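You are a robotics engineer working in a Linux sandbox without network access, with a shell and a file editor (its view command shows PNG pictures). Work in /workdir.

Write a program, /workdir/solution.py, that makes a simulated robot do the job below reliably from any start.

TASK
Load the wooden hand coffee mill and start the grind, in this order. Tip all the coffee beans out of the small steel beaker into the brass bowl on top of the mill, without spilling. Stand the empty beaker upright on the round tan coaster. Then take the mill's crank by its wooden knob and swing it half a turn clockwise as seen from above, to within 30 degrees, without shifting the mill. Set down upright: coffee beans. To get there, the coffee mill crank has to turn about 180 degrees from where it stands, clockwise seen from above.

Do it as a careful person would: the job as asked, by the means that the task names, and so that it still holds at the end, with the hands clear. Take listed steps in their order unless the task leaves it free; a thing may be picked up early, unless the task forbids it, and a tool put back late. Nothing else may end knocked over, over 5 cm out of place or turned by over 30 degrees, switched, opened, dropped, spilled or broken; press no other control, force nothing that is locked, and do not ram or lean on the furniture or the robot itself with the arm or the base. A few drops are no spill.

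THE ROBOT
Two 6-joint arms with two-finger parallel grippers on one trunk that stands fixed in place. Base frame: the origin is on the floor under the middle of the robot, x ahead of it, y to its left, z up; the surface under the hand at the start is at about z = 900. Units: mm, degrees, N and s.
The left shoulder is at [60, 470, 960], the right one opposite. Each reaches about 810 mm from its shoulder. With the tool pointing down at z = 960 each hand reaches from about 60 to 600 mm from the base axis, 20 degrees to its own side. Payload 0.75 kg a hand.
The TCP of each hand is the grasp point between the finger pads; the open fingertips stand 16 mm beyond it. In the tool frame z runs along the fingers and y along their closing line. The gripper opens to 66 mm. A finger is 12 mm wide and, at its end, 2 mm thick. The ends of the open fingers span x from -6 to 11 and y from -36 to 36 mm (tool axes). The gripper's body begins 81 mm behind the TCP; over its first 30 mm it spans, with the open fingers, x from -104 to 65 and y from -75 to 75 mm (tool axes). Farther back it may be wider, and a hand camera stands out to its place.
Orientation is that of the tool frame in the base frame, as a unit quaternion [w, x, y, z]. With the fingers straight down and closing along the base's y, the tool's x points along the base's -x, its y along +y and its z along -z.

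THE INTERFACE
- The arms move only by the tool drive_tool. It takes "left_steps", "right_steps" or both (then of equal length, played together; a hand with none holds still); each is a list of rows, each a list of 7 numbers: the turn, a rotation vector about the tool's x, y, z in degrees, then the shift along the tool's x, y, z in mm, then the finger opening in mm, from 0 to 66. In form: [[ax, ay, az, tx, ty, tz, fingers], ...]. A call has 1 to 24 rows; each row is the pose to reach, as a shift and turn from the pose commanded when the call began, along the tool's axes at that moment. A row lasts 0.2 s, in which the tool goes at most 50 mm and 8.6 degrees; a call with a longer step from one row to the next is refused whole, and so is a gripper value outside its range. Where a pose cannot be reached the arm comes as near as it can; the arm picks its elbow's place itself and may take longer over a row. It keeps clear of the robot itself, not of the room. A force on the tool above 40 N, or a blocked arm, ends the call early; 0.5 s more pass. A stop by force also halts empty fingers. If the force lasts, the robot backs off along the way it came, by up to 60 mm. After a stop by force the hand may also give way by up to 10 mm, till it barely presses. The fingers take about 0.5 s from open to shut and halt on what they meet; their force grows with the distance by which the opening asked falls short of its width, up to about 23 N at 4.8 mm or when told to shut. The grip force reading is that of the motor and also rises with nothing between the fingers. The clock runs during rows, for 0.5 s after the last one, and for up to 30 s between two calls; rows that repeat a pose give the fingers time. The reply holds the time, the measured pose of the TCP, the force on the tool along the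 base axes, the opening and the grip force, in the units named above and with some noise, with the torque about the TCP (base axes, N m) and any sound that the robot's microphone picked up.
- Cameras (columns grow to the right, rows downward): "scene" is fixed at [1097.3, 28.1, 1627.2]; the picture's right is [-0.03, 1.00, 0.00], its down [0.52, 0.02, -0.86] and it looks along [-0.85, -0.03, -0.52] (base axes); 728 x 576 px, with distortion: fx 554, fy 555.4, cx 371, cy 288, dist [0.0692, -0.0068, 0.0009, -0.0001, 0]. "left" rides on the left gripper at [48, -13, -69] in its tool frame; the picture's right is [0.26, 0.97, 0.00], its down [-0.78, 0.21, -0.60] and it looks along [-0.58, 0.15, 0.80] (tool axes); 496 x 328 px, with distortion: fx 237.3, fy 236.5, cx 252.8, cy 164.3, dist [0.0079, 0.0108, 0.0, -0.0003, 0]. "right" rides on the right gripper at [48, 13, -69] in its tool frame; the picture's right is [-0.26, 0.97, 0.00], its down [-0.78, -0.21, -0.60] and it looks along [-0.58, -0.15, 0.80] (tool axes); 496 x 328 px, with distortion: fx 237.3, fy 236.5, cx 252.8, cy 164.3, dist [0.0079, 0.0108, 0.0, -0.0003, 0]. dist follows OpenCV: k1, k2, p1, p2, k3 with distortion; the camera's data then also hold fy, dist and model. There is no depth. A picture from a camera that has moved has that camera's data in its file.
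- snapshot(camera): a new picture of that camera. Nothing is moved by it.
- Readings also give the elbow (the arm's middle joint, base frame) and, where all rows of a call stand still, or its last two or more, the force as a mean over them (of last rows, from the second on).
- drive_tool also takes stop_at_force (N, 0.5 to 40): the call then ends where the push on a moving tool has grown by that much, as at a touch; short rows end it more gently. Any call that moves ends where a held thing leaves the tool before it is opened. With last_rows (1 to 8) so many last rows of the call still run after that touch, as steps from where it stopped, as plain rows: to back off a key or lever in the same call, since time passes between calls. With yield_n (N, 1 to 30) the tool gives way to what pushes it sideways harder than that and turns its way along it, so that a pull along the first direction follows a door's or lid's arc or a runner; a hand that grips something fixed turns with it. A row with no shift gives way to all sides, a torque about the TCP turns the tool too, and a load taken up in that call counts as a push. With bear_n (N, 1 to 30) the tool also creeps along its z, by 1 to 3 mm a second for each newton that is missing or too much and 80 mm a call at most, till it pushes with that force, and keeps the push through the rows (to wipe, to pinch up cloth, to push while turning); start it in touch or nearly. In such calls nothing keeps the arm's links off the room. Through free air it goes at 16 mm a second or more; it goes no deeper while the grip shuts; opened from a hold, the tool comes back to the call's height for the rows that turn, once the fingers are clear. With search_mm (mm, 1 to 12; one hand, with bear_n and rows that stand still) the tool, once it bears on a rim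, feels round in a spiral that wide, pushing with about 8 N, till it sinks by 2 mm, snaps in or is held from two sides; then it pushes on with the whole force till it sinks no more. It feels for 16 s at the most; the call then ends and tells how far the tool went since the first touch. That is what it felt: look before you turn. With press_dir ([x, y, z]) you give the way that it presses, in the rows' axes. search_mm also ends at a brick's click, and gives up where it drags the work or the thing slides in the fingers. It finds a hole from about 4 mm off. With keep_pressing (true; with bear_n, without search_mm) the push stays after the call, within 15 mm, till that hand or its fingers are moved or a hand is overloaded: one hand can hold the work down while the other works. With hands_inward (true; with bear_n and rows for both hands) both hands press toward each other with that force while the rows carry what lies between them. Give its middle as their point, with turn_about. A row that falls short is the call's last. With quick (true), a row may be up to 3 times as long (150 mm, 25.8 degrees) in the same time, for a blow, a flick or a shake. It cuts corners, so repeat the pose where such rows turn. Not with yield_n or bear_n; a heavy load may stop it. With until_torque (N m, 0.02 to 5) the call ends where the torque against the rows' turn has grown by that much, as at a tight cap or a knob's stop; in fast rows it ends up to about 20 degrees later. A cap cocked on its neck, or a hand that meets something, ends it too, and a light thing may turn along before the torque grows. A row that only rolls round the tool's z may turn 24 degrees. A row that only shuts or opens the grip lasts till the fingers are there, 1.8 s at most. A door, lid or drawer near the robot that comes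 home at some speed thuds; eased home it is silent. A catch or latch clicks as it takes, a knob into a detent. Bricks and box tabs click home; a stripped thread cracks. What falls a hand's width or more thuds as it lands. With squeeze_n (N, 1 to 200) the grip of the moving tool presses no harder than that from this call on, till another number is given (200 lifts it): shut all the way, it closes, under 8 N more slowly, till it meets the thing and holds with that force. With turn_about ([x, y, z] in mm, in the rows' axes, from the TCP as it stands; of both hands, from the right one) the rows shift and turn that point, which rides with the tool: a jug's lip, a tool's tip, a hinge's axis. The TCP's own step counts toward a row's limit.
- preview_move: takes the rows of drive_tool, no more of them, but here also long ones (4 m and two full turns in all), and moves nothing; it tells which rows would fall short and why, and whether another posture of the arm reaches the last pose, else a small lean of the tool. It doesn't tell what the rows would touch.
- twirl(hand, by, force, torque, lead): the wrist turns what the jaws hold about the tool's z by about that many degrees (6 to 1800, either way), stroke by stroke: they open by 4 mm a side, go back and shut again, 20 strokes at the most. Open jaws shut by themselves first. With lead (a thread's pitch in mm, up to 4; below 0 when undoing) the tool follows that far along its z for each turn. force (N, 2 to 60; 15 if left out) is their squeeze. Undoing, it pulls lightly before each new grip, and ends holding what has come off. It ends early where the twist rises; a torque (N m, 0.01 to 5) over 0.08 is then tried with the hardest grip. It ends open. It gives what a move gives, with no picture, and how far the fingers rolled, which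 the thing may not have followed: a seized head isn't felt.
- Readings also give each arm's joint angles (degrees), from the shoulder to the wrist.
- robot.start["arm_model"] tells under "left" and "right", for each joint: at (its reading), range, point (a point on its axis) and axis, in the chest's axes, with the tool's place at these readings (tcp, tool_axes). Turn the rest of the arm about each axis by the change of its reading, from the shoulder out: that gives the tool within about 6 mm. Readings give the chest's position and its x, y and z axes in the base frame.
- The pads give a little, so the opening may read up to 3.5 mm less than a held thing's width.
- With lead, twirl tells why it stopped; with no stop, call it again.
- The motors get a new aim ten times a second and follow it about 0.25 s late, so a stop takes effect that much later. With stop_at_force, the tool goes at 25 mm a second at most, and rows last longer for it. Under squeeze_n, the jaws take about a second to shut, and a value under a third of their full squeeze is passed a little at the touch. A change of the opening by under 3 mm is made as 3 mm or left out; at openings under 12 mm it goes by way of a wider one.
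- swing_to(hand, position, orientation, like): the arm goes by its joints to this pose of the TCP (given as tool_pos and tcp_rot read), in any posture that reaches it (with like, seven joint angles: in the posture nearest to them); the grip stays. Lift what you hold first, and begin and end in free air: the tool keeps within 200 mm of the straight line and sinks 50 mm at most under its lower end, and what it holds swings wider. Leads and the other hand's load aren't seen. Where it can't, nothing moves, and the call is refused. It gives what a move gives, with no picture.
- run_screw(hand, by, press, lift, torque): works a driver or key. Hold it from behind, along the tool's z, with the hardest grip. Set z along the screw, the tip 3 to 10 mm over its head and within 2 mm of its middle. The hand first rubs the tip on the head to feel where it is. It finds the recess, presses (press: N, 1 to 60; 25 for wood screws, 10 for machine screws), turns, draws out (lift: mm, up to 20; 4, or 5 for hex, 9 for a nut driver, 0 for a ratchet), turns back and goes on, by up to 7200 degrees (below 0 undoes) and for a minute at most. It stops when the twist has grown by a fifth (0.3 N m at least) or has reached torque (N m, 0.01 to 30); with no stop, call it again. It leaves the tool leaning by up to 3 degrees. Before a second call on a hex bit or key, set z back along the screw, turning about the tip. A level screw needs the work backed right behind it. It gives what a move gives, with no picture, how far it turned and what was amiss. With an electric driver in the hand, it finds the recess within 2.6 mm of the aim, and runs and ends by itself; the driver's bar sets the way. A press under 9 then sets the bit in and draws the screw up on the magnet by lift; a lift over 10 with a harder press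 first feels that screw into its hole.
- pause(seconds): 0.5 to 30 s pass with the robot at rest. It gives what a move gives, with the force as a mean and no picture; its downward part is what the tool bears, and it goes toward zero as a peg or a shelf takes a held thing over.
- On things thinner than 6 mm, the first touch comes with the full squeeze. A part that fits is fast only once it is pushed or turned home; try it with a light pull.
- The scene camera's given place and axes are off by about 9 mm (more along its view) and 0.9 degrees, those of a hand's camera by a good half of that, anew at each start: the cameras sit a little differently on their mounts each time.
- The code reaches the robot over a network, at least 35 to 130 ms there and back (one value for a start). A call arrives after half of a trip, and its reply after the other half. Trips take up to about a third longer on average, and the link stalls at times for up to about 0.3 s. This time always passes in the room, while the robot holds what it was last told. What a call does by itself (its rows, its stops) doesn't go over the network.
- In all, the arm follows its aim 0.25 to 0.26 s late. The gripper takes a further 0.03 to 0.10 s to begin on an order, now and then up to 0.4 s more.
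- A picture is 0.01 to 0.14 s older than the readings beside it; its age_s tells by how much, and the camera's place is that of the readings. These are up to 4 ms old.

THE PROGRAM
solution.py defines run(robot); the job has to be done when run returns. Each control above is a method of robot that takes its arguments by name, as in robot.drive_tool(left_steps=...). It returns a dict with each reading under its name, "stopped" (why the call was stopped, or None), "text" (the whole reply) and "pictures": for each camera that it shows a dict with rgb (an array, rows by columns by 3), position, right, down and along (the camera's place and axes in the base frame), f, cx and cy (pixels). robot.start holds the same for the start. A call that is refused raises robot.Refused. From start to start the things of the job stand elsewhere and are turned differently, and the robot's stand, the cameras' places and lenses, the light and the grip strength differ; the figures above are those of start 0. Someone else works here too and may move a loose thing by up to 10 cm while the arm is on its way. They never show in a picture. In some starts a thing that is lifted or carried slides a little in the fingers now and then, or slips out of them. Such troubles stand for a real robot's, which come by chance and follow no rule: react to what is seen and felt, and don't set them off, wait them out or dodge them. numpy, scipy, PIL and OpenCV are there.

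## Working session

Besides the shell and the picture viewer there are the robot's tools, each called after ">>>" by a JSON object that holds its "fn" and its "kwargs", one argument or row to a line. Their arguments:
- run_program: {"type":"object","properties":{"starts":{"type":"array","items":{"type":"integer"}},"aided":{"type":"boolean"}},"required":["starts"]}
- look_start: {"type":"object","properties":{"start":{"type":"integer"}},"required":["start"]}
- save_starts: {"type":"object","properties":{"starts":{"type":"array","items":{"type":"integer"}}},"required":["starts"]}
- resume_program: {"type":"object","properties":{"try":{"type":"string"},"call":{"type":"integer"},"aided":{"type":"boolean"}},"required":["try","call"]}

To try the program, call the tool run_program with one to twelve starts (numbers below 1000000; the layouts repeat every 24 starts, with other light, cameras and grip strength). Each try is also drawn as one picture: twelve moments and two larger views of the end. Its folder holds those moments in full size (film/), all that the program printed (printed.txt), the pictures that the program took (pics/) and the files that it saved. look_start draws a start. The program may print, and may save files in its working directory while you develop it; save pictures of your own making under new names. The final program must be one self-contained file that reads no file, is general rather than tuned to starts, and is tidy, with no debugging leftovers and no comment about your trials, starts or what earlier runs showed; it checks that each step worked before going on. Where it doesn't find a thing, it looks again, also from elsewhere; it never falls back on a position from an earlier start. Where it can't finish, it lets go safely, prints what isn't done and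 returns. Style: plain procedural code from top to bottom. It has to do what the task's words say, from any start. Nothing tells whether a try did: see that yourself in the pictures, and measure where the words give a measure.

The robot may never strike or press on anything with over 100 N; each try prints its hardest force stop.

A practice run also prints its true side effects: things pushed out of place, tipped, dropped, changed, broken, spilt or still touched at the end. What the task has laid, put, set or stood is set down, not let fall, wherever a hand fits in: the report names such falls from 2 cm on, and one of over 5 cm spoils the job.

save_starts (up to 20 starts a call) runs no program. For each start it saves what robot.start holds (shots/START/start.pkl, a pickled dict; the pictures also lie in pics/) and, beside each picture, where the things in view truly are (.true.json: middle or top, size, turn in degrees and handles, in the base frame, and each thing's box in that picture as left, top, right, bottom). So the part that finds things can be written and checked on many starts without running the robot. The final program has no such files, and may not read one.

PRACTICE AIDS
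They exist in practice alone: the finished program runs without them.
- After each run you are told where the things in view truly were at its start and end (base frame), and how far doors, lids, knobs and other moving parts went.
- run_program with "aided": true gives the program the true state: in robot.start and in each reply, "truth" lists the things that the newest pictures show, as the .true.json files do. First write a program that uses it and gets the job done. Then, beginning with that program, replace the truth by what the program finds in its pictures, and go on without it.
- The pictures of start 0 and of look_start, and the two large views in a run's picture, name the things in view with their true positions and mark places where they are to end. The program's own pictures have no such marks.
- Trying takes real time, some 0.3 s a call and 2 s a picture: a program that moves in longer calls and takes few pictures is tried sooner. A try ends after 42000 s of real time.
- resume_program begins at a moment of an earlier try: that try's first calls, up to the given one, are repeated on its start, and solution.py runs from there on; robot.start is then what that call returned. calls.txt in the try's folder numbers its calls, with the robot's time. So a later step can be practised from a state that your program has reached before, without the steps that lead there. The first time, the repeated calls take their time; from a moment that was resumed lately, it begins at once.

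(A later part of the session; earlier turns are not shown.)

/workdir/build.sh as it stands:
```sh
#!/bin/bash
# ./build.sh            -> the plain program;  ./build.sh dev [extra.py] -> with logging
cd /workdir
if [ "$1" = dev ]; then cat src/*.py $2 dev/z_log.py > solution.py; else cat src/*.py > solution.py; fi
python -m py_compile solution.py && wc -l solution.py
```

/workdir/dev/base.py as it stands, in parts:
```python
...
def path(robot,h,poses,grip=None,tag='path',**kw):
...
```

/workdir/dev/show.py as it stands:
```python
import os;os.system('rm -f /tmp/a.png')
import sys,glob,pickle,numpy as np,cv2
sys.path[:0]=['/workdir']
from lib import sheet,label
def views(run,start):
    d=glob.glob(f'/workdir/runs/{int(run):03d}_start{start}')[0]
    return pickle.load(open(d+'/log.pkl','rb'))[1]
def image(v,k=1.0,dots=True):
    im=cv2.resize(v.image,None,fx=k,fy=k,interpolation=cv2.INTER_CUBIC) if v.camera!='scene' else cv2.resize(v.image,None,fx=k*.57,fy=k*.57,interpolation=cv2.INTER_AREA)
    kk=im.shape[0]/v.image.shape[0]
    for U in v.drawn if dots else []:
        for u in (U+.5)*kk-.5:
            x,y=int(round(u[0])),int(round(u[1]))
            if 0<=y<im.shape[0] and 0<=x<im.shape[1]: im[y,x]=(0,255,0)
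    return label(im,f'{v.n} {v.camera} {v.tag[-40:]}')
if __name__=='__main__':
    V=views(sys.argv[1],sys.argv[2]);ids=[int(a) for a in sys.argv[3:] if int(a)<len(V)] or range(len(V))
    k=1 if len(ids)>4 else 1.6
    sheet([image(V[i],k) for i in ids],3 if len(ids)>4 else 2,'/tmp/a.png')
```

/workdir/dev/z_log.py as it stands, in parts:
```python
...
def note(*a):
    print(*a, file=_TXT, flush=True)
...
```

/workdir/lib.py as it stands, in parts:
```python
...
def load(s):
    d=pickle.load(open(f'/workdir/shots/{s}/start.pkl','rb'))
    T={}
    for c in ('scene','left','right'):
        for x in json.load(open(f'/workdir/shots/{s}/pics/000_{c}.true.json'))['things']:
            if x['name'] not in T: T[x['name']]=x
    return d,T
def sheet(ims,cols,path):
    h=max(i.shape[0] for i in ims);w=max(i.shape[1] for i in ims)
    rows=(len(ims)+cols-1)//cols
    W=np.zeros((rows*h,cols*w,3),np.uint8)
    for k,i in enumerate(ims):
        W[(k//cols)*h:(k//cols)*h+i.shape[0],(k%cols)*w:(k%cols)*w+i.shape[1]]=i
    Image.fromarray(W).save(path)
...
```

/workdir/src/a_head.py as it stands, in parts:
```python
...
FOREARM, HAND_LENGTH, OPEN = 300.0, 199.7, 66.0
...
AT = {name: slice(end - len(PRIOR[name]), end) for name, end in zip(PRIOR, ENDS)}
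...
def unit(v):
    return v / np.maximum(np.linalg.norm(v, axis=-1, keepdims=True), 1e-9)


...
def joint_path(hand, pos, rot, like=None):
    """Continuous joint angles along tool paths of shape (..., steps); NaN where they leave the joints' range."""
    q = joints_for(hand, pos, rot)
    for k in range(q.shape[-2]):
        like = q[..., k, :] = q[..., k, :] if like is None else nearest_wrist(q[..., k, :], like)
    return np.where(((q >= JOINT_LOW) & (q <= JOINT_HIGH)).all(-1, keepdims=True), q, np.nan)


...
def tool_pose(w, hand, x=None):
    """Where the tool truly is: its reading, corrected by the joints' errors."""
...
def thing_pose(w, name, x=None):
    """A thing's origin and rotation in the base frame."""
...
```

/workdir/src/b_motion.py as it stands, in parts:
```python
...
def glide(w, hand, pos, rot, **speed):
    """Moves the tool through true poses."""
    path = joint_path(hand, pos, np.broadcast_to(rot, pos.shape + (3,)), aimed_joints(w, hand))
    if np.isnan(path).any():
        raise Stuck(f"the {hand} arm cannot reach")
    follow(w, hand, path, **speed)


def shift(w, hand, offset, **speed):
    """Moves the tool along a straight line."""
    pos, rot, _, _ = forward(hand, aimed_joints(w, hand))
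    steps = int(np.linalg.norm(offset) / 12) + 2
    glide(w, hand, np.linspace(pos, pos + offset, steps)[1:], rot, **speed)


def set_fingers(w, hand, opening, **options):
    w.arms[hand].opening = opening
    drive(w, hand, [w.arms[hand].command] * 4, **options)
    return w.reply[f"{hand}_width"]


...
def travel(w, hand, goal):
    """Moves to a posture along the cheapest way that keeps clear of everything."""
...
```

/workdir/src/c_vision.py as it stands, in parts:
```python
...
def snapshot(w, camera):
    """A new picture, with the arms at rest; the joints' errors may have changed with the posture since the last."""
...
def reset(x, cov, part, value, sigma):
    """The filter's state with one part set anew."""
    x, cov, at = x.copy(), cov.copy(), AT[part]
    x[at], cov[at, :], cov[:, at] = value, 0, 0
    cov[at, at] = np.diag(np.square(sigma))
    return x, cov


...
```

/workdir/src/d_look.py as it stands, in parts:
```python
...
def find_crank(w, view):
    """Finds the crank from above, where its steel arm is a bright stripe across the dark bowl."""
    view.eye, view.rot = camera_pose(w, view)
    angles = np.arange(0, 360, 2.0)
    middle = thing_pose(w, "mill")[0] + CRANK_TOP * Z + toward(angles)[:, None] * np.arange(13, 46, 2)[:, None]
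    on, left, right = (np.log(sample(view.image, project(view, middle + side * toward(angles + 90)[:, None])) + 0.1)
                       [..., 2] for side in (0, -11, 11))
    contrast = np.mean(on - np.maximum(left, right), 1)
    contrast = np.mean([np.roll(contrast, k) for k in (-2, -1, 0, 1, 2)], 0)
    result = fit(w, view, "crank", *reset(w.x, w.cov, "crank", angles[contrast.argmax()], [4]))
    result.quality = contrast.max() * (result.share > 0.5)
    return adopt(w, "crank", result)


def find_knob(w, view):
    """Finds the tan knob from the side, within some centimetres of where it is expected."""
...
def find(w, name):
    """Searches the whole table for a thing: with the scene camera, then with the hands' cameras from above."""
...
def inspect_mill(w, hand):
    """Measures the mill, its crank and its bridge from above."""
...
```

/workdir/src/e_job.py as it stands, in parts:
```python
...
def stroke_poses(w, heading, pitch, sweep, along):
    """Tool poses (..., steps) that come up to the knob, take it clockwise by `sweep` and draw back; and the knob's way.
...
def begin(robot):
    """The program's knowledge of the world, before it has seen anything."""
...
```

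```bash
cd /workdir && grep -n "crank\|stroke/set_f\|stroke/glide r n[12][0-9]\|stroke/glide l n[12][0-9]" runs/015_start0/log.txt | grep -v picture | cut -c1-170 | head -16; for s in 18 1 10; do echo $s; grep -B2 "FAIL" runs/015_start$s/log.txt | grep -v "^--\|adopt mill" | cut -c1-150 | tail -6; done; cat > dev/multi.py <<'E'
import sys; sys.path[:0]=['/workdir/dev']
from show import *
ims=[]
for a in sys.argv[1:]:
    r,s,*ids=a.split(':');V=views(r,s)
    for i in ids[0].split(','): ims.append(image(V[int(i)],1))
sheet(ims,3,'/tmp/a.png')
E
python dev/multi.py 15:18:-3,-2,-1 15:1:-3,-2,-1 15:10:-3,-2,-1
```

```text
11:      adopt crank q1.18 share1.00 surprise1 at [ 522.2  -11.7 1124. ] moved [-24.9  52.8   0. ] err -0.3 [ 7.2 -2.7  0. ] true mill [470.0, -63.0] 90.0 now 40.0 49.9
14:      adopt crank q0.77 share1.00 surprise2 at [ 522.1  -10.1 1124. ] moved [-0.1  1.6  0. ] err -0.7 [ 7.1 -1.1  0. ] true mill [470.0, -63.0] 90.0 now 40.0 49.5
15:13 t18.6 turn_crank/stroke/glide r n5 pos[ 507.4  -31.9 1149.6] miss[ 0.8 -0.2 -1. ] rot[-0.1  0.  -0. ] q[ 41  23  58  15  46 -15] F[-16.5 -14.8  -9.2] w65.9 g0.1
17:      adopt crank q0.72 share1.00 surprise1 at [ 521.   -11.3 1124. ] moved [-1.1 -1.1  0. ] err -0.6 [ 6.  -2.3  0. ] true mill [470.0, -63.0] 90.0 now 40.0 49.6
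18:16 t21.5 turn_crank/stroke/glide r n5 pos[ 521.1  -14.9 1133.6] miss[ 0.9 -0.9 -1. ] rot[-0.2 -0.1  0.1] q[ 41  28  53  15  46 -14] F[-17.9 -16.5  -9.3] w65.9 g0.1
20:19 t27.1 turn_crank/stroke/set_fingers r n4 pos[ 521.1  -12.1 1135.5] miss[0.9 1.9 0.9] rot[ 0.4 -0.2  0. ] q[ 42  28  53  15  46 -14] F[-6.  -5.  -0.6] w22.4 g3.1
21:20 t31.2 turn_crank/stroke/glide r n18 pos[ 549.2  -67.7 1126.2] miss[ 3.2 -2.3  6.4] rot[ 0.6 -1.  -0.3] q[ 49  32  47 -38  61  51] F[-10.5 -20.4  -2.6] w23.0 g6.5
23:      poor crank q0.49 share0.43 surprise0
24:23 t34.0 turn_crank/stroke/set_fingers r n4 pos[ 546.2  -64.7 1120.5] miss[0.2 0.7 0.7] rot[ 0.2  0.1 -0.6] q[ 50  32  46 -38  63  51] F[-13.8 -16.9  -8.9] w65.6 g0.1
30:      adopt crank q0.98 share0.76 surprise1 at [ 548.   -61.5 1124. ] moved [-1.3  6.2  0. ] err 0.8 [ 5.  -2.5  0. ] true mill [474.0, -71.0] 84.0 now 74.1 10.6
33:      adopt crank q0.81 share1.00 surprise4 at [ 548.6  -62.  1124. ] moved [ 0.6 -0.5  0. ] err 0.2 [ 5.6 -3.   0. ] true mill [474.0, -71.0] 84.0 now 74.1 10.1
34:32 t47.8 turn_crank/stroke/glide r n5 pos[ 530.   -77.2 1148. ] miss[0.3 1.4 1.8] rot[ 0.3 -0.5 -0. ] q[39 22 56  3 52  0] F[-18.7 -15.  -12.9] w65.6 g0.0
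36:      adopt crank q0.80 share1.00 surprise1 at [ 548.4  -62.2 1124. ] moved [-0.2 -0.2  0. ] err 0.2 [ 5.4 -3.2  0. ] true mill [474.0, -71.0] 84.0 now 74.1 10.1
37:35 t50.6 turn_crank/stroke/glide r n5 pos[ 545.9  -63.8 1127.7] miss[-0.8  1.1 -0.4] rot[ 0.1 -0.1  0.1] q[39 27 52  3 52  0] F[-20.  -14.7  -9.6] w65.6 g0.1
39:38 t56.2 turn_crank/stroke/set_fingers r n4 pos[ 548.8  -63.2 1130.1] miss[2.1 1.7 2. ] rot[ 0.5 -0.7  0. ] q[39 27 52  3 52  0] F[-5.1 -4.5 -0.7] w23.4 g6.3
40:39 t61.7 turn_crank/stroke/glide r n24 pos[ 531.5 -123.8 1120. ] miss[-0.9  1.   6.3] rot[ 0.7 -0.7 -0. ] q[ 49  30  48 -40  76  61] F[-17.1 -18.8  -1.5] w23.7 g5.4
18
   picture 18 left inspect_mill/inspect/look
      FAIL crank q0.00 share0.50 surprise1 at [ 552.3  -21.7 1124. ] moved [0. 0. 0.] err -5.1 [ -0.7 -11.7   0. ] true mill [498.0, 33.0] 87.0 now 12
   picture 19 left inspect_mill/inspect/look
      FAIL crank q0.00 share0.50 surprise1 at [ 552.4  -21.7 1124. ] moved [0. 0. 0.] err -5.1 [ -0.6 -11.7   0. ] true mill [498.0, 33.0] 87.0 now 12
   picture 20 left inspect_mill/inspect/look
      FAIL crank q0.00 share0.50 surprise4 at [ 552.2  -21.6 1124. ] moved [0. 0. 0.] err -5.1 [ -0.8 -11.6   0. ] true mill [498.0, 33.0] 87.0 now 12
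1
   picture 8 right inspect_mill/inspect/look
      FAIL crank q0.00 share0.50 surprise2 at [ 522.3   23.8 1124. ] moved [0. 0. 0.] err -6.8 [10.3 -5.2  0. ] true mill [480.0, -33.0] 119.0 now 57.
   picture 9 right inspect_mill/inspect/look
      FAIL crank q0.00 share0.50 surprise2 at [ 522.5   23.9 1124. ] moved [0. 0. 0.] err -6.8 [10.5 -5.1  0. ] true mill [480.0, -33.0] 119.0 now 57.
   picture 10 right inspect_mill/inspect/look
      FAIL crank q0.00 share0.50 surprise1 at [ 522.4   23.8 1124. ] moved [0. 0. 0.] err -6.8 [10.4 -5.2  0. ] true mill [480.0, -33.0] 119.0 now 57.
10
   picture 6 right inspect_mill/inspect/look
      FAIL crank q0.00 share0.50 surprise1 at [ 593.9   -9.1 1124. ] moved [0. 0. 0.] err 0.4 [-3.1  9.9  0. ] true mill [544.0, -64.0] 80.0 now 40.0 
   picture 7 right inspect_mill/inspect/look
      FAIL crank q0.00 share0.50 surprise2 at [ 594.5   -8.7 1124. ] moved [0. 0. 0.] err 0.4 [-2.5 10.3  0. ] true mill [544.0, -64.0] 80.0 now 40.0 
   picture 8 right inspect_mill/inspect/look
      FAIL crank q0.00 share0.50 surprise4 at [ 595.5   -8.9 1124. ] moved [0. 0. 0.] err 0.5 [-1.5 10.1  0. ] true mill [544.0, -64.0] 80.0 now 40.0 
```

View /tmp/a.png

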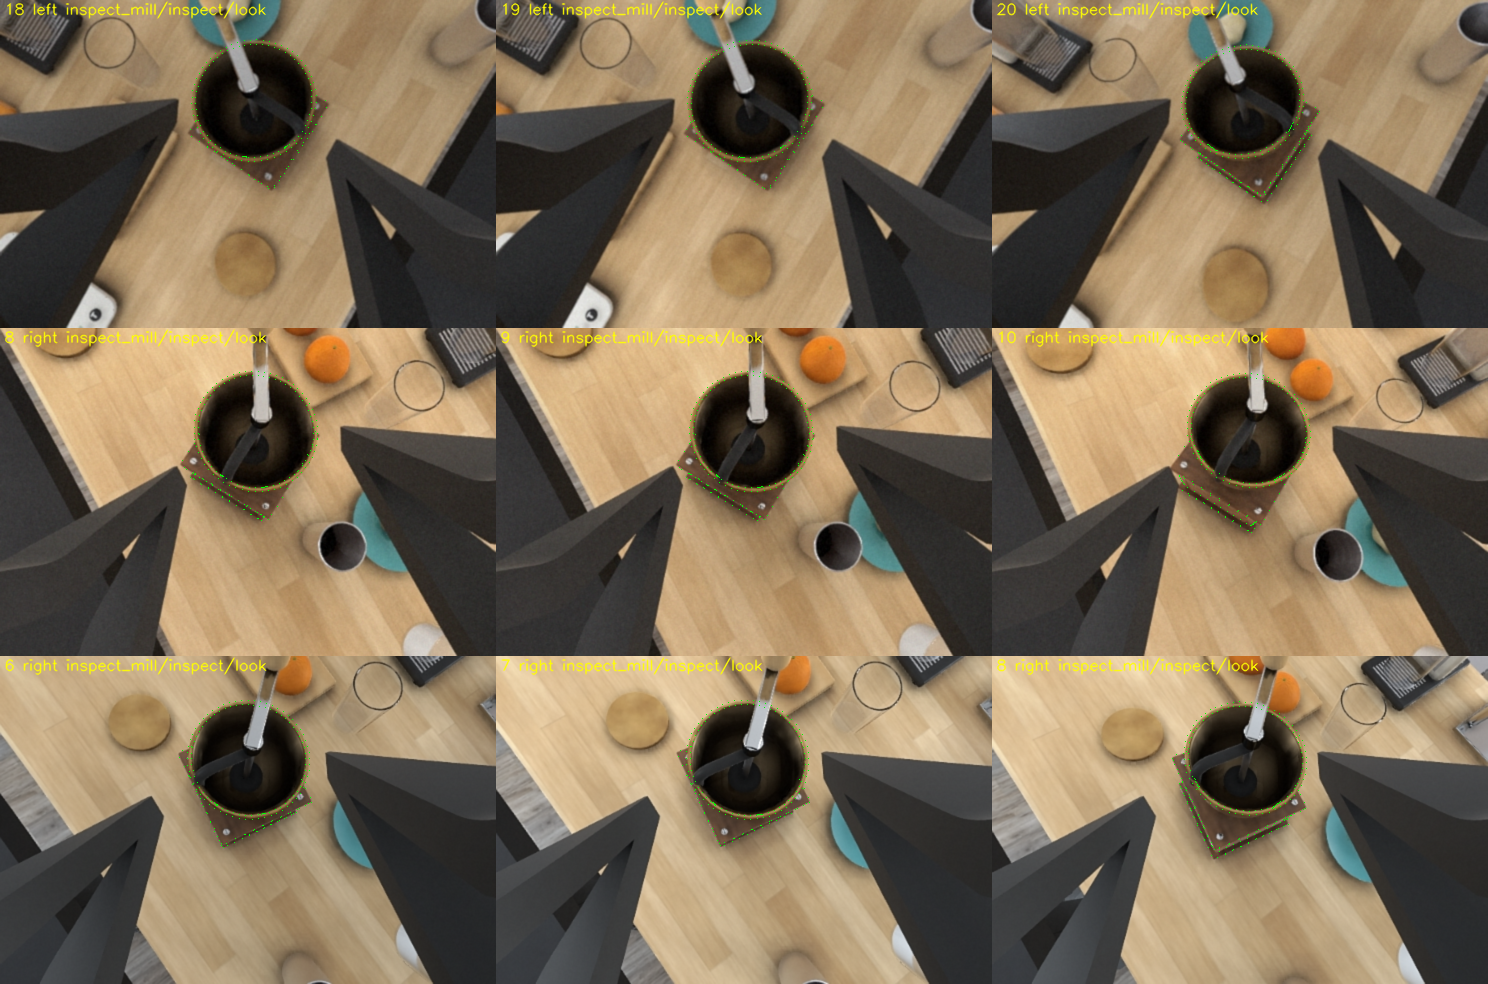

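```bash
cd /workdir && sed -i 's/contrast.max() \* (result.share > 0.5)/contrast.max() * (result.share > 0.25)/' src/d_look.py && cat > dev/x_var.py <<'E'

def true_mill(w):
    w.robot.snapshot(camera='scene'); m=_TRUTH['coffee mill']; return np.array([*m['centre'],m['yaw'],m['tilt'],_TRUTH['coffee mill crank']['now']])
def trial(w, hand, sweep, S, along, sink, drift, pitch=34):
    inspect_mill(w, hand)
    heading = w.x[AT['crank']][0] - sweep/2
    def poses():
        pos, rot, knob = stroke_poses(w, heading, pitch, sweep, along)
        pos[3:,2] += np.r_[np.linspace(4,10,8),10,10]*(1-sink/10)
        pos += unit((knob-thing_pose(w,'mill')[0])*[1,1,0])*np.r_[0,0,0,np.linspace(.25,1,4),np.ones(6)][:,None]*drift
        return pos, rot
    pos, rot = poses()
    travel(w, hand, joint_path(hand,pos,rot)[0])
    for step in (1, 2):
        if not find_knob(w, snapshot(w, hand)): return
        pos, rot = poses()
        glide(w, hand, pos[step:step + 1], rot[step], mm=6)
    a=true_mill(w)
    w0=set_fingers(w, hand, 0, squeeze_n=S)
    try:
        glide(w, hand, pos[3:7], rot[3:7], mm=4, degrees=3); b=true_mill(w); w1=w.reply[hand+'_width'],w.reply[hand+'_finger_force']
        glide(w, hand, pos[7:-2], rot[7:-2], mm=4, degrees=3); c=true_mill(w); w2=w.reply[hand+'_width'],w.reply[hand+'_finger_force']
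    except Stuck as e: b=c=a; w1=w2=str(e)
    w.x, w.cov = reset(w.x, w.cov, "crank", w.x[AT["crank"]] - sweep, [4])
    set_fingers(w, hand, OPEN)
    shift(w, hand, -55 * tool_pose(w, hand)[1][:, 2], mm=8)
    d=true_mill(w)
    note('TRIAL',sweep,'S',S,'along',along,'sink',sink,'drift',drift,'from',a[-1],'mid',b-a,'end',c-a,'after',d-a,w0,w1,w2)
def run(robot):
    w = begin(robot)
    for name in ("mill", "cup", "coaster"):
        find(w, name)
    w.done.add("pour")
    for S, along, sink in ((2,1,10),(2,0.3,10),(2,0.3,0),(5,0,10),(5,1,10)):
        for drift in (-5,5):
            trial(w,'right',45,S,along,sink,drift)
            trial(w,'right',-(true_mill(w)[-1]-40),2,0.3,10,0)
E
./build.sh dev dev/x_var.py
```

```text
1414 solution.py
```

>>> {"fn": "run_program", "kwargs": {
  "starts": [0],
  "aided": true
}}

```text
start 0: the program ran to its end; ended at 557 s after 423 calls; force stops 1, the hardest at 40 N; side effects: none; picture: runs/016_start0/film.png
truly, at the start (base frame, mm): coffee bean cup middle [333.0, -164.0, 943.0], turned 158.0 degrees; coffee mill middle [470.0, -63.0, 992.0], turned 90.0 degrees; coaster middle [398.0, 158.0, 903.0], turned -1.0 degrees; coffee mill crank middle [505.0, -21.0, 1113.0], turned to 40.0 degrees (shut 0.0, open 360.0); egg cup middle [330.0, -613.0, 924.0], turned 90.0 degrees; water jug middle [581.0, -392.0, 975.0], turned -100.0 degrees; kitchen scale tare button middle [569.0, 345.0, 919.0], slid to -0.0 (shut 0.0, open 2.0); wooden spoon middle [560.0, -640.0, 908.0], turned -87.0 degrees; kitchen scale middle [655.0, 400.0, 909.0], turned -90.0 degrees
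truly, at the end (base frame, mm): coffee bean cup middle [333.0, -164.0, 943.0], turned 158.0 degrees; coffee mill middle [466.0, -108.0, 992.0], turned 69.0 degrees; coaster middle [398.0, 158.0, 903.0], turned -1.0 degrees; coffee mill crank middle [515.0, -84.0, 1114.0], turned to 42.7 degrees (shut 0.0, open 360.0); coffee grounds box middle [481.0, -114.0, 940.0], turned 69.0 degrees; pasta dough middle [645.0, -180.0, 917.0], turned -90.0 degrees; dough plate middle [645.0, -180.0, 908.0], turned -90.0 degrees; juice glass middle [725.0, -10.0, 943.0], turned -90.0 degrees; orange half middle [675.0, 105.0, 931.0], turned -90.0 degrees; water jug middle [581.0, -392.0, 975.0], turned -100.0 degrees; kitchen scale tare button middle [569.0, 345.0, 919.0], slid to -0.0 (shut 0.0, open 2.0); fruit board middle [675.0, 150.0, 907.0], turned -90.0 degrees; orange half middle [675.0, 195.0, 931.0], turned -90.0 degrees; cream jug middle [723.0, -371.0, 955.0], turned -70.0 degrees; kitchen scale middle [655.0, 400.0, 909.0], turned -90.0 degrees
truly, parts that move: coffee mill crank turns from 0 (shut) to 360 (open) degrees: 40 at the start, 40 to 89.6 on the way, 42.7 at the end; kitchen scale tare button slides from 0 (shut) to 2 (open) mm: -0 at the start, -0 to -0 on the way, -0 at the end; soda maker button slides from 0 (shut) to 12 (open) mm: -0 at the start, -0 to -0 on the way, -0 at the end
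```

```bash
cd /workdir && grep TRIAL runs/016_start0/log.txt | sed 's/  */ /g; s/\. / /g; s/\.\]/]/g' | cut -c1-220
```

```text
TRIAL 45 S 2 along 1 sink 10 drift -5 from 40.0 mid [ 0 0 0 0 0 20.4] end [ 0 0 0 0 0 43.1] after [ 0 0 0 0 0 43.1] 22.7 (23.7, 2.6) (23.7, 2.9)
TRIAL -43.099999999999994 S 2 along 0.3 sink 10 drift 0 from 83.1 mid [ 0 0 0 0 0 -18.7] end [ 0 0 0 0 0 -39.8] after [ 0 0 0 0 0 -39.9] 23.4 (23.0, 2.1) (23.4, 2.4)
TRIAL 45 S 2 along 1 sink 10 drift 5 from 43.2 mid [ 0 0 0 0 0 22.5] end [ 0 0 0 0 0 46.4] after [ 0 0 0 0 0 46.4] 21.8 (21.4, 2.4) (21.4, 1.6)
TRIAL -49.599999999999994 S 2 along 0.3 sink 10 drift 0 from 89.6 mid [0 0 0 0 0 0] end [0 0 0 0 0 0] after [ 0 0 0 0 0 -20.7] 23.0 the right arm was stopped (stopped in row 9 (right hand): the held thing left the tool; 
TRIAL 45 S 2 along 0.3 sink 10 drift -5 from 68.9 mid [0 0 0 0 0 0] end [0 0 0 0 0 0] after [0 0 0 0 0 2.4] 23.0 the right arm was stopped (stopped in row 3 (right hand): the force on the tool passed its limit at 40 N (t
TRIAL -31.299999999999997 S 2 along 0.3 sink 10 drift 0 from 71.3 mid [ 0 0 0 0 0 -11] end [ 0 0 0 0 0 -28.8] after [ 0 0 0 0 0 -28.9] 23.0 (23.0, 2.1) (23.7, 2.9)
TRIAL 45 S 2 along 0.3 sink 10 drift 5 from 42.4 mid [ 0 0 0 0 0 20.7] end [ 0 0 0 0 0 45.4] after [ 0 0 0 0 0 45.4] 22.7 (21.1, 8.3) (21.1, 1.5)
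TRIAL -47.8 S 2 along 0.3 sink 10 drift 0 from 87.8 mid [ 0 0 0 0 0 -20.1] end [ 0 0 0 0 0 -45.6] after [ 0 0 0 0 0 -45.6] 22.7 (22.4, 1.7) (23.4, 2.4)
TRIAL 45 S 2 along 0.3 sink 0 drift -5 from 42.2 mid [ 1 -1 0 -1 0 18.5] end [ 1 -1 0 -1 0 39.3] after [ 1 -1 0 -1 0 39.6] 22.4 (23.7, 3.1) (23.7, 2.9)
TRIAL -41.8 S 2 along 0.3 sink 10 drift 0 from 81.8 mid [ 0 0 0 0 0 -17] end [ 0 0 0 0 0 -37.7] after [ 0 0 0 0 0 -38.1] 23.0 (22.4, 1.2) (23.0, 2.5)
TRIAL 45 S 2 along 0.3 sink 0 drift 5 from 43.7 mid [0 0 0 0 0 0] end [0 0 0 0 0 0] after [ 0 0 0 0 0 20.8] 23.0 the right arm was stopped (stopped in row 8 (right hand): the held thing left the tool; the commanded pose 
TRIAL -24.5 S 2 along 0.3 sink 10 drift 0 from 64.5 mid [ 0 0 0 0 0 -8.7] end [ 0 0 0 0 0 -21] after [ 0 0 0 0 0 -21.2] 22.7 (23.0, 2.6) (23.0, 2.5)
TRIAL 45 S 5 along 0 sink 10 drift -5 from 43.3 mid [ -1 -15 0 -6 0 2] end [ -1 -28 0 -12 0 6.6] after [ -1 -28 0 -12 0 6.6] 22.4 (21.4, 4.0) (21.8, 4.3)
TRIAL -9.899999999999999 S 2 along 0.3 sink 10 drift 0 from 49.9 mid [ 0 0 0 0 0 -1.4] end [ 0 0 0 0 0 -7] after [ 0 0 0 0 0 -7] 22.4 (22.4, 2.8) (22.7, 2.8)
TRIAL 45 S 5 along 0 sink 10 drift 5 from 42.9 mid [ 0 -4 0 -2 0 15.2] end [ 0 -4 0 -2 0 41.1] after [ 0 -4 0 -2 0 41.3] 22.1 (21.1, 3.4) (21.1, 3.2)
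TRIAL -44.2 S 2 along 0.3 sink 10 drift 0 from 84.2 mid [0 0 0 0 0 0] end [0 0 0 0 0 0] after [ 0 0 0 0 0 -42.5] 23.4 the right arm was stopped (stopped in row 8 (right hand): the held thing left the tool; the commanded 
TRIAL 45 S 5 along 1 sink 10 drift -5 from 41.7 mid [ -3 -10 0 -6 0 10.1] end [ -4 -12 0 -6 0 32.3] after [ -4 -12 0 -6 0 32.4] 22.1 (23.0, 6.7) (23.7, 6.1)
TRIAL -34.099999999999994 S 2 along 0.3 sink 10 drift 0 from 74.1 mid [ 0 0 0 0 0 -15.4] end [ 0 0 0 0 0 -32.3] after [ 0 0 0 0 0 -32.4] 23.4 (23.0, 1.4) (23.7, 2.8)
TRIAL 45 S 5 along 1 sink 10 drift 5 from 41.7 mid [ 0 0 0 0 0 21.7] end [ 0 0 0 0 0 47.2] after [ 0 0 0 0 0 47.2] 23.0 (22.7, 6.3) (21.4, 2.8)
TRIAL -48.900000000000006 S 2 along 0.3 sink 10 drift 0 from 88.9 mid [ 0 0 0 0 0 -21.7] end [ 0 0 0 0 0 -46.1] after [ 0 0 0 0 0 -46.2] 23.4 (23.0, 2.1) (23.4, 2.2)
```

```bash
cd /workdir && grep -B5 -A2 "stopped=" runs/016_start0/log.txt | grep -v "picture\|TRIAL\|adopt" | sed 's/  */ /g' | cut -c1-330 | head -32; python - <<'E'
import pickle
L,V=pickle.load(open('/workdir/runs/016_start0/log.pkl','rb'))
for i,(n,k,r) in enumerate(L):
    if r.get('stopped') and 'force' in r['stopped']: print(r['text'][:420])
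E
```

```text
78 t102.5 trial/glide r n5 pos[ 523.9 -76.7 1139.9] miss[-1. 0.5 -0.2] rot[0.1 0. 0.2] q[ 48 22 59 -31 54 42] F[-15.8 -16.1 -9.8] w65.9 g0.1
81 t105.3 trial/glide r n5 pos[ 545.6 -70.2 1124.4] miss[-1. 0.8 0.5] rot[0.1 0.1 0.4] q[ 47 27 55 -30 53 40] F[-17.1 -16.9 -9.2] w65.9 g0.1
83 t109.7 trial/set_fingers r n4 pos[ 547.8 -70. 1125. ] miss[1.2 1. 1.1] rot[ 0.5 -0.1 0.3] q[ 46 27 54 -29 53 40] F[-8. -8.6 -1.2] w23.0 g2.6
84 t112.5 trial/glide r n9 pos[ 545.3 -44.8 1119.7] miss[ 4.7 -3.6 2.1] rot[ 0.1 -0.6 -0.3] q[ 47 29 53 -24 50 33] F[ 9.4 10.3 8.3] w22.1 g1.2 stopped=stopped in row 9 (right hand): the held thing left the tool; the commanded pose is now the stopped in row 9 (right hand)=the held thing left the tool; the commanded pose is now th
85 t114.2 trial/set_fingers r n4 pos[ 545. -45.2 1119.2] miss[ 0.2 -0.6 0.2] rot[-0.2 -0.1 -0. ] q[ 47 29 53 -24 50 33] F[1.8 2.2 2.2] w65.9 g0.0
86 t116.8 trial/shift/glide r n10 pos[ 499.4 -65.9 1164.9] miss[-3.3 -3.3 15.3] rot[ 1.5 -1.1 -0.2] q[ 49 18 62 -27 51 36] F[16.7 17.6 7.4] w65.9 g0.0
--
96 t128.1 trial/glide r n5 pos[ 517.5 -46. 1140.5] miss[-0.6 1.9 1.2] rot[0.2 0.2 0.5] q[ 54 35 37 -39 72 51] F[-16.4 -20. -10.6] w65.9 g0.0
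99 t130.9 trial/glide r n5 pos[ 540.9 -44.1 1123.8] miss[-0.5 1.8 0. ] rot[0.2 0.2 0.4] q[ 52 40 32 -38 71 49] F[-19.2 -24.3 -12.1] w65.9 g0.2
101 t135.1 trial/set_fingers r n4 pos[ 542.5 -44. 1123.7] miss[ 1.1 1.9 -0.1] rot[ 0.4 -0. 0.3] q[ 52 40 31 -38 71 49] F[-5.2 -5.3 0. ] w23.0 g2.8
102 t136.3 trial/glide r n9 pos[ 543.4 -49.1 1122.2] miss[ 2.8 24.3 5. ] rot[ 1. -0.4 6. ] q[ 52 39 34 -39 70 51] F[ 0. -0.2 0.8] w23.0 g2.2 stopped=stopped in row 3 (right hand): the force on the tool passed its limit at 40 N (the reading stops so far=1, the hardest at 40 N stopped in row 3 (right hand)=the force on the tool pa
103 t137.8 trial/set_fingers r n4 pos[ 542.5 -48.1 1123. ] miss[-0.5 0.8 0.5] rot[-0.1 0.2 0.5] q[ 52 39 34 -38 70 50] F[-15.6 -18.8 -11.8] w65.9 g0.1 stops so far=1, the hardest at 40 N
104 t140.4 trial/shift/glide r n10 pos[ 494.8 -55.3 1168.7] miss[-2.6 -2.8 15.6] rot[ 1.3 -1.1 0.3] q[ 56 30 42 -41 72 54] F[14.8 19.9 8.5] w65.9 g0.0 stops so far=1, the hardest at 40 N
--
222 t293.1 trial/glide r n5 pos[ 505.1 -31.7 1140.3] miss[-0.9 1.1 -0.4] rot[ 0.1 -0.3 0.4] q[ 49 24 57 -20 49 28] F[-15.7 -17.6 -9.6] w65.9 g0.0 stops so far=1, the hardest at 40 N
225 t296.1 trial/glide r n5 pos[ 525.5 -20.2 1125.7] miss[-1. 1.1 0.7] rot[ 0.2 -0.2 0.3] q[ 48 29 51 -19 49 27] F[-16.8 -17.7 -9.9] w65.9 g0.0 stops so far=1, the hardest at 40 N
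227 t300.5 trial/set_fingers r n4 pos[ 526.9 -20.3 1125.6] miss[0.4 1. 0.6] rot[0.5 0.1 0.2] q[ 48 29 51 -18 49 27] F[-3.7 -2.6 0.1] w23.0 g2.5 stops so far=1, the hardest at 40 N
228 t303.2 trial/glide r n8 pos[ 545.1 -40.4 1125.2] miss[-1.1 2. 0.7] rot[ 0.1 -0. 0. ] q[ 47 31 48 -24 53 33] F[14.5 16.3 11.8] w21.1 g2.3 stopped=stopped in row 8 (right hand): the held thing left the tool; the commanded pose is now the stops so far=1, the hardest at 40 N stopped in row 8 (right hand)=the held thing left the 
229 t304.7 trial/set_fingers r n4 pos[ 544.9 -40.9 1123.8] miss[ 0.2 -0.9 -1.6] rot[-0.2 0.2 -0.2] q[ 47 31 48 -24 53 33] F[ -7.7 -10.2 -7.3] w65.6 g0.1 stops so far=1, the hardest at 40 N
230 t307.3 trial/shift/glide r n10 pos[ 500.2 -61.5 1171.9] miss[-2.5 -4.5 15.4] rot[ 1.7 -1.2 -0.3] q[ 50 20 58 -26 54 36] F[15.8 18.4 9.6] w65.6 g0.1 stops so far=1, the hardest at 40 N
--
329 t431.3 trial/glide r n5 pos[ 543.7 -115.5 1124. ] miss[-1.2 0.9 0.1] rot[0.1 0. 0.4] q[ 46 23 61 -38 58 52] F[-16. -15.1 -8.3] w65.9 g0.0 stops so far=1, the hardest at 40 N
331 t435.5 trial/set_fingers r n4 pos[ 545.6 -115.4 1124.5] miss[0.7 1. 0.6] rot[0.4 0. 0.3] q[ 46 23 60 -38 58 52] F[-16.1 -16.5 -3.3] w23.4 g3.0 stops so far=1, the hardest at 40 N
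332 t438.2 trial/glide r n8 pos[ 548.1 -91.3 1119.9] miss[ 3.3 -1.9 2.6] rot[ 0.5 -0.5 0. ] q[ 46 25 59 -34 53 47] F[-1.8 -4.6 1.1] w22.4 g1.9 stops so far=1, the hardest at 40 N
334 t441.2 trial/glide r n8 pos[ 537.5 -66. 1107. ] miss[ 3. -1.7 -7. ] rot[-0.4 0.4 -0. ] q[ 47 25 60 -30 50 41] F[-5.5 -7.9 -0.1] w21.4 g2.7 stopped=stopped in row 8 (right hand): the held thing left the tool; the commanded pose is now the stops so far=1, the hardest at 40 N stopped in row 8 (right hand)=the held thing left th
335 t442.9 trial/set_fingers r n4 pos[ 537.9 -66.3 1107.2] miss[ 0.6 -0.3 -0.2] rot[ 0. -0.1 -0.2] q[ 47 25 60 -30 50 41] F[6.4 7.1 5.2] w65.9 g0.0 stops so far=1, the hardest at 40 N
336 t445.5 trial/shift/glide r n10 pos[ 492.6 -82.7 1153.7] miss[-1.6 -2.5 14.8] rot[ 1.2 -1.1 -0.3] q[ 50 16 67 -32 52 43] F[15.7 15.9 7.6] w65.9 g0.1 stops so far=1, the hardest at 40 N
time_s: 136.3
left_tool_pos: [300.0, 470.4, 1158.1]
left_tcp_rot: [-0.005, 0.0, 1.0, 0.001]
left_ft_force: [-0.6, 0.5, 0.3]
left_ft_torque: [0.02, -0.01, -0.02]
left_width: 65.9
left_finger_force: 0.0
left_joint angles: [-0.1, -19.2, 0.0, 90.8, -0.1, 109.0, -0.1]
left_elbow: [17.0, 470.0, 1263.0]
right_tool_pos: [543.4, -49.1, 1122.2]
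right_tcp_rot: [0.446, -0.011, 0.895, 0.025]
right_ft_force: [0.0, -0.2, 0.8]
right
```

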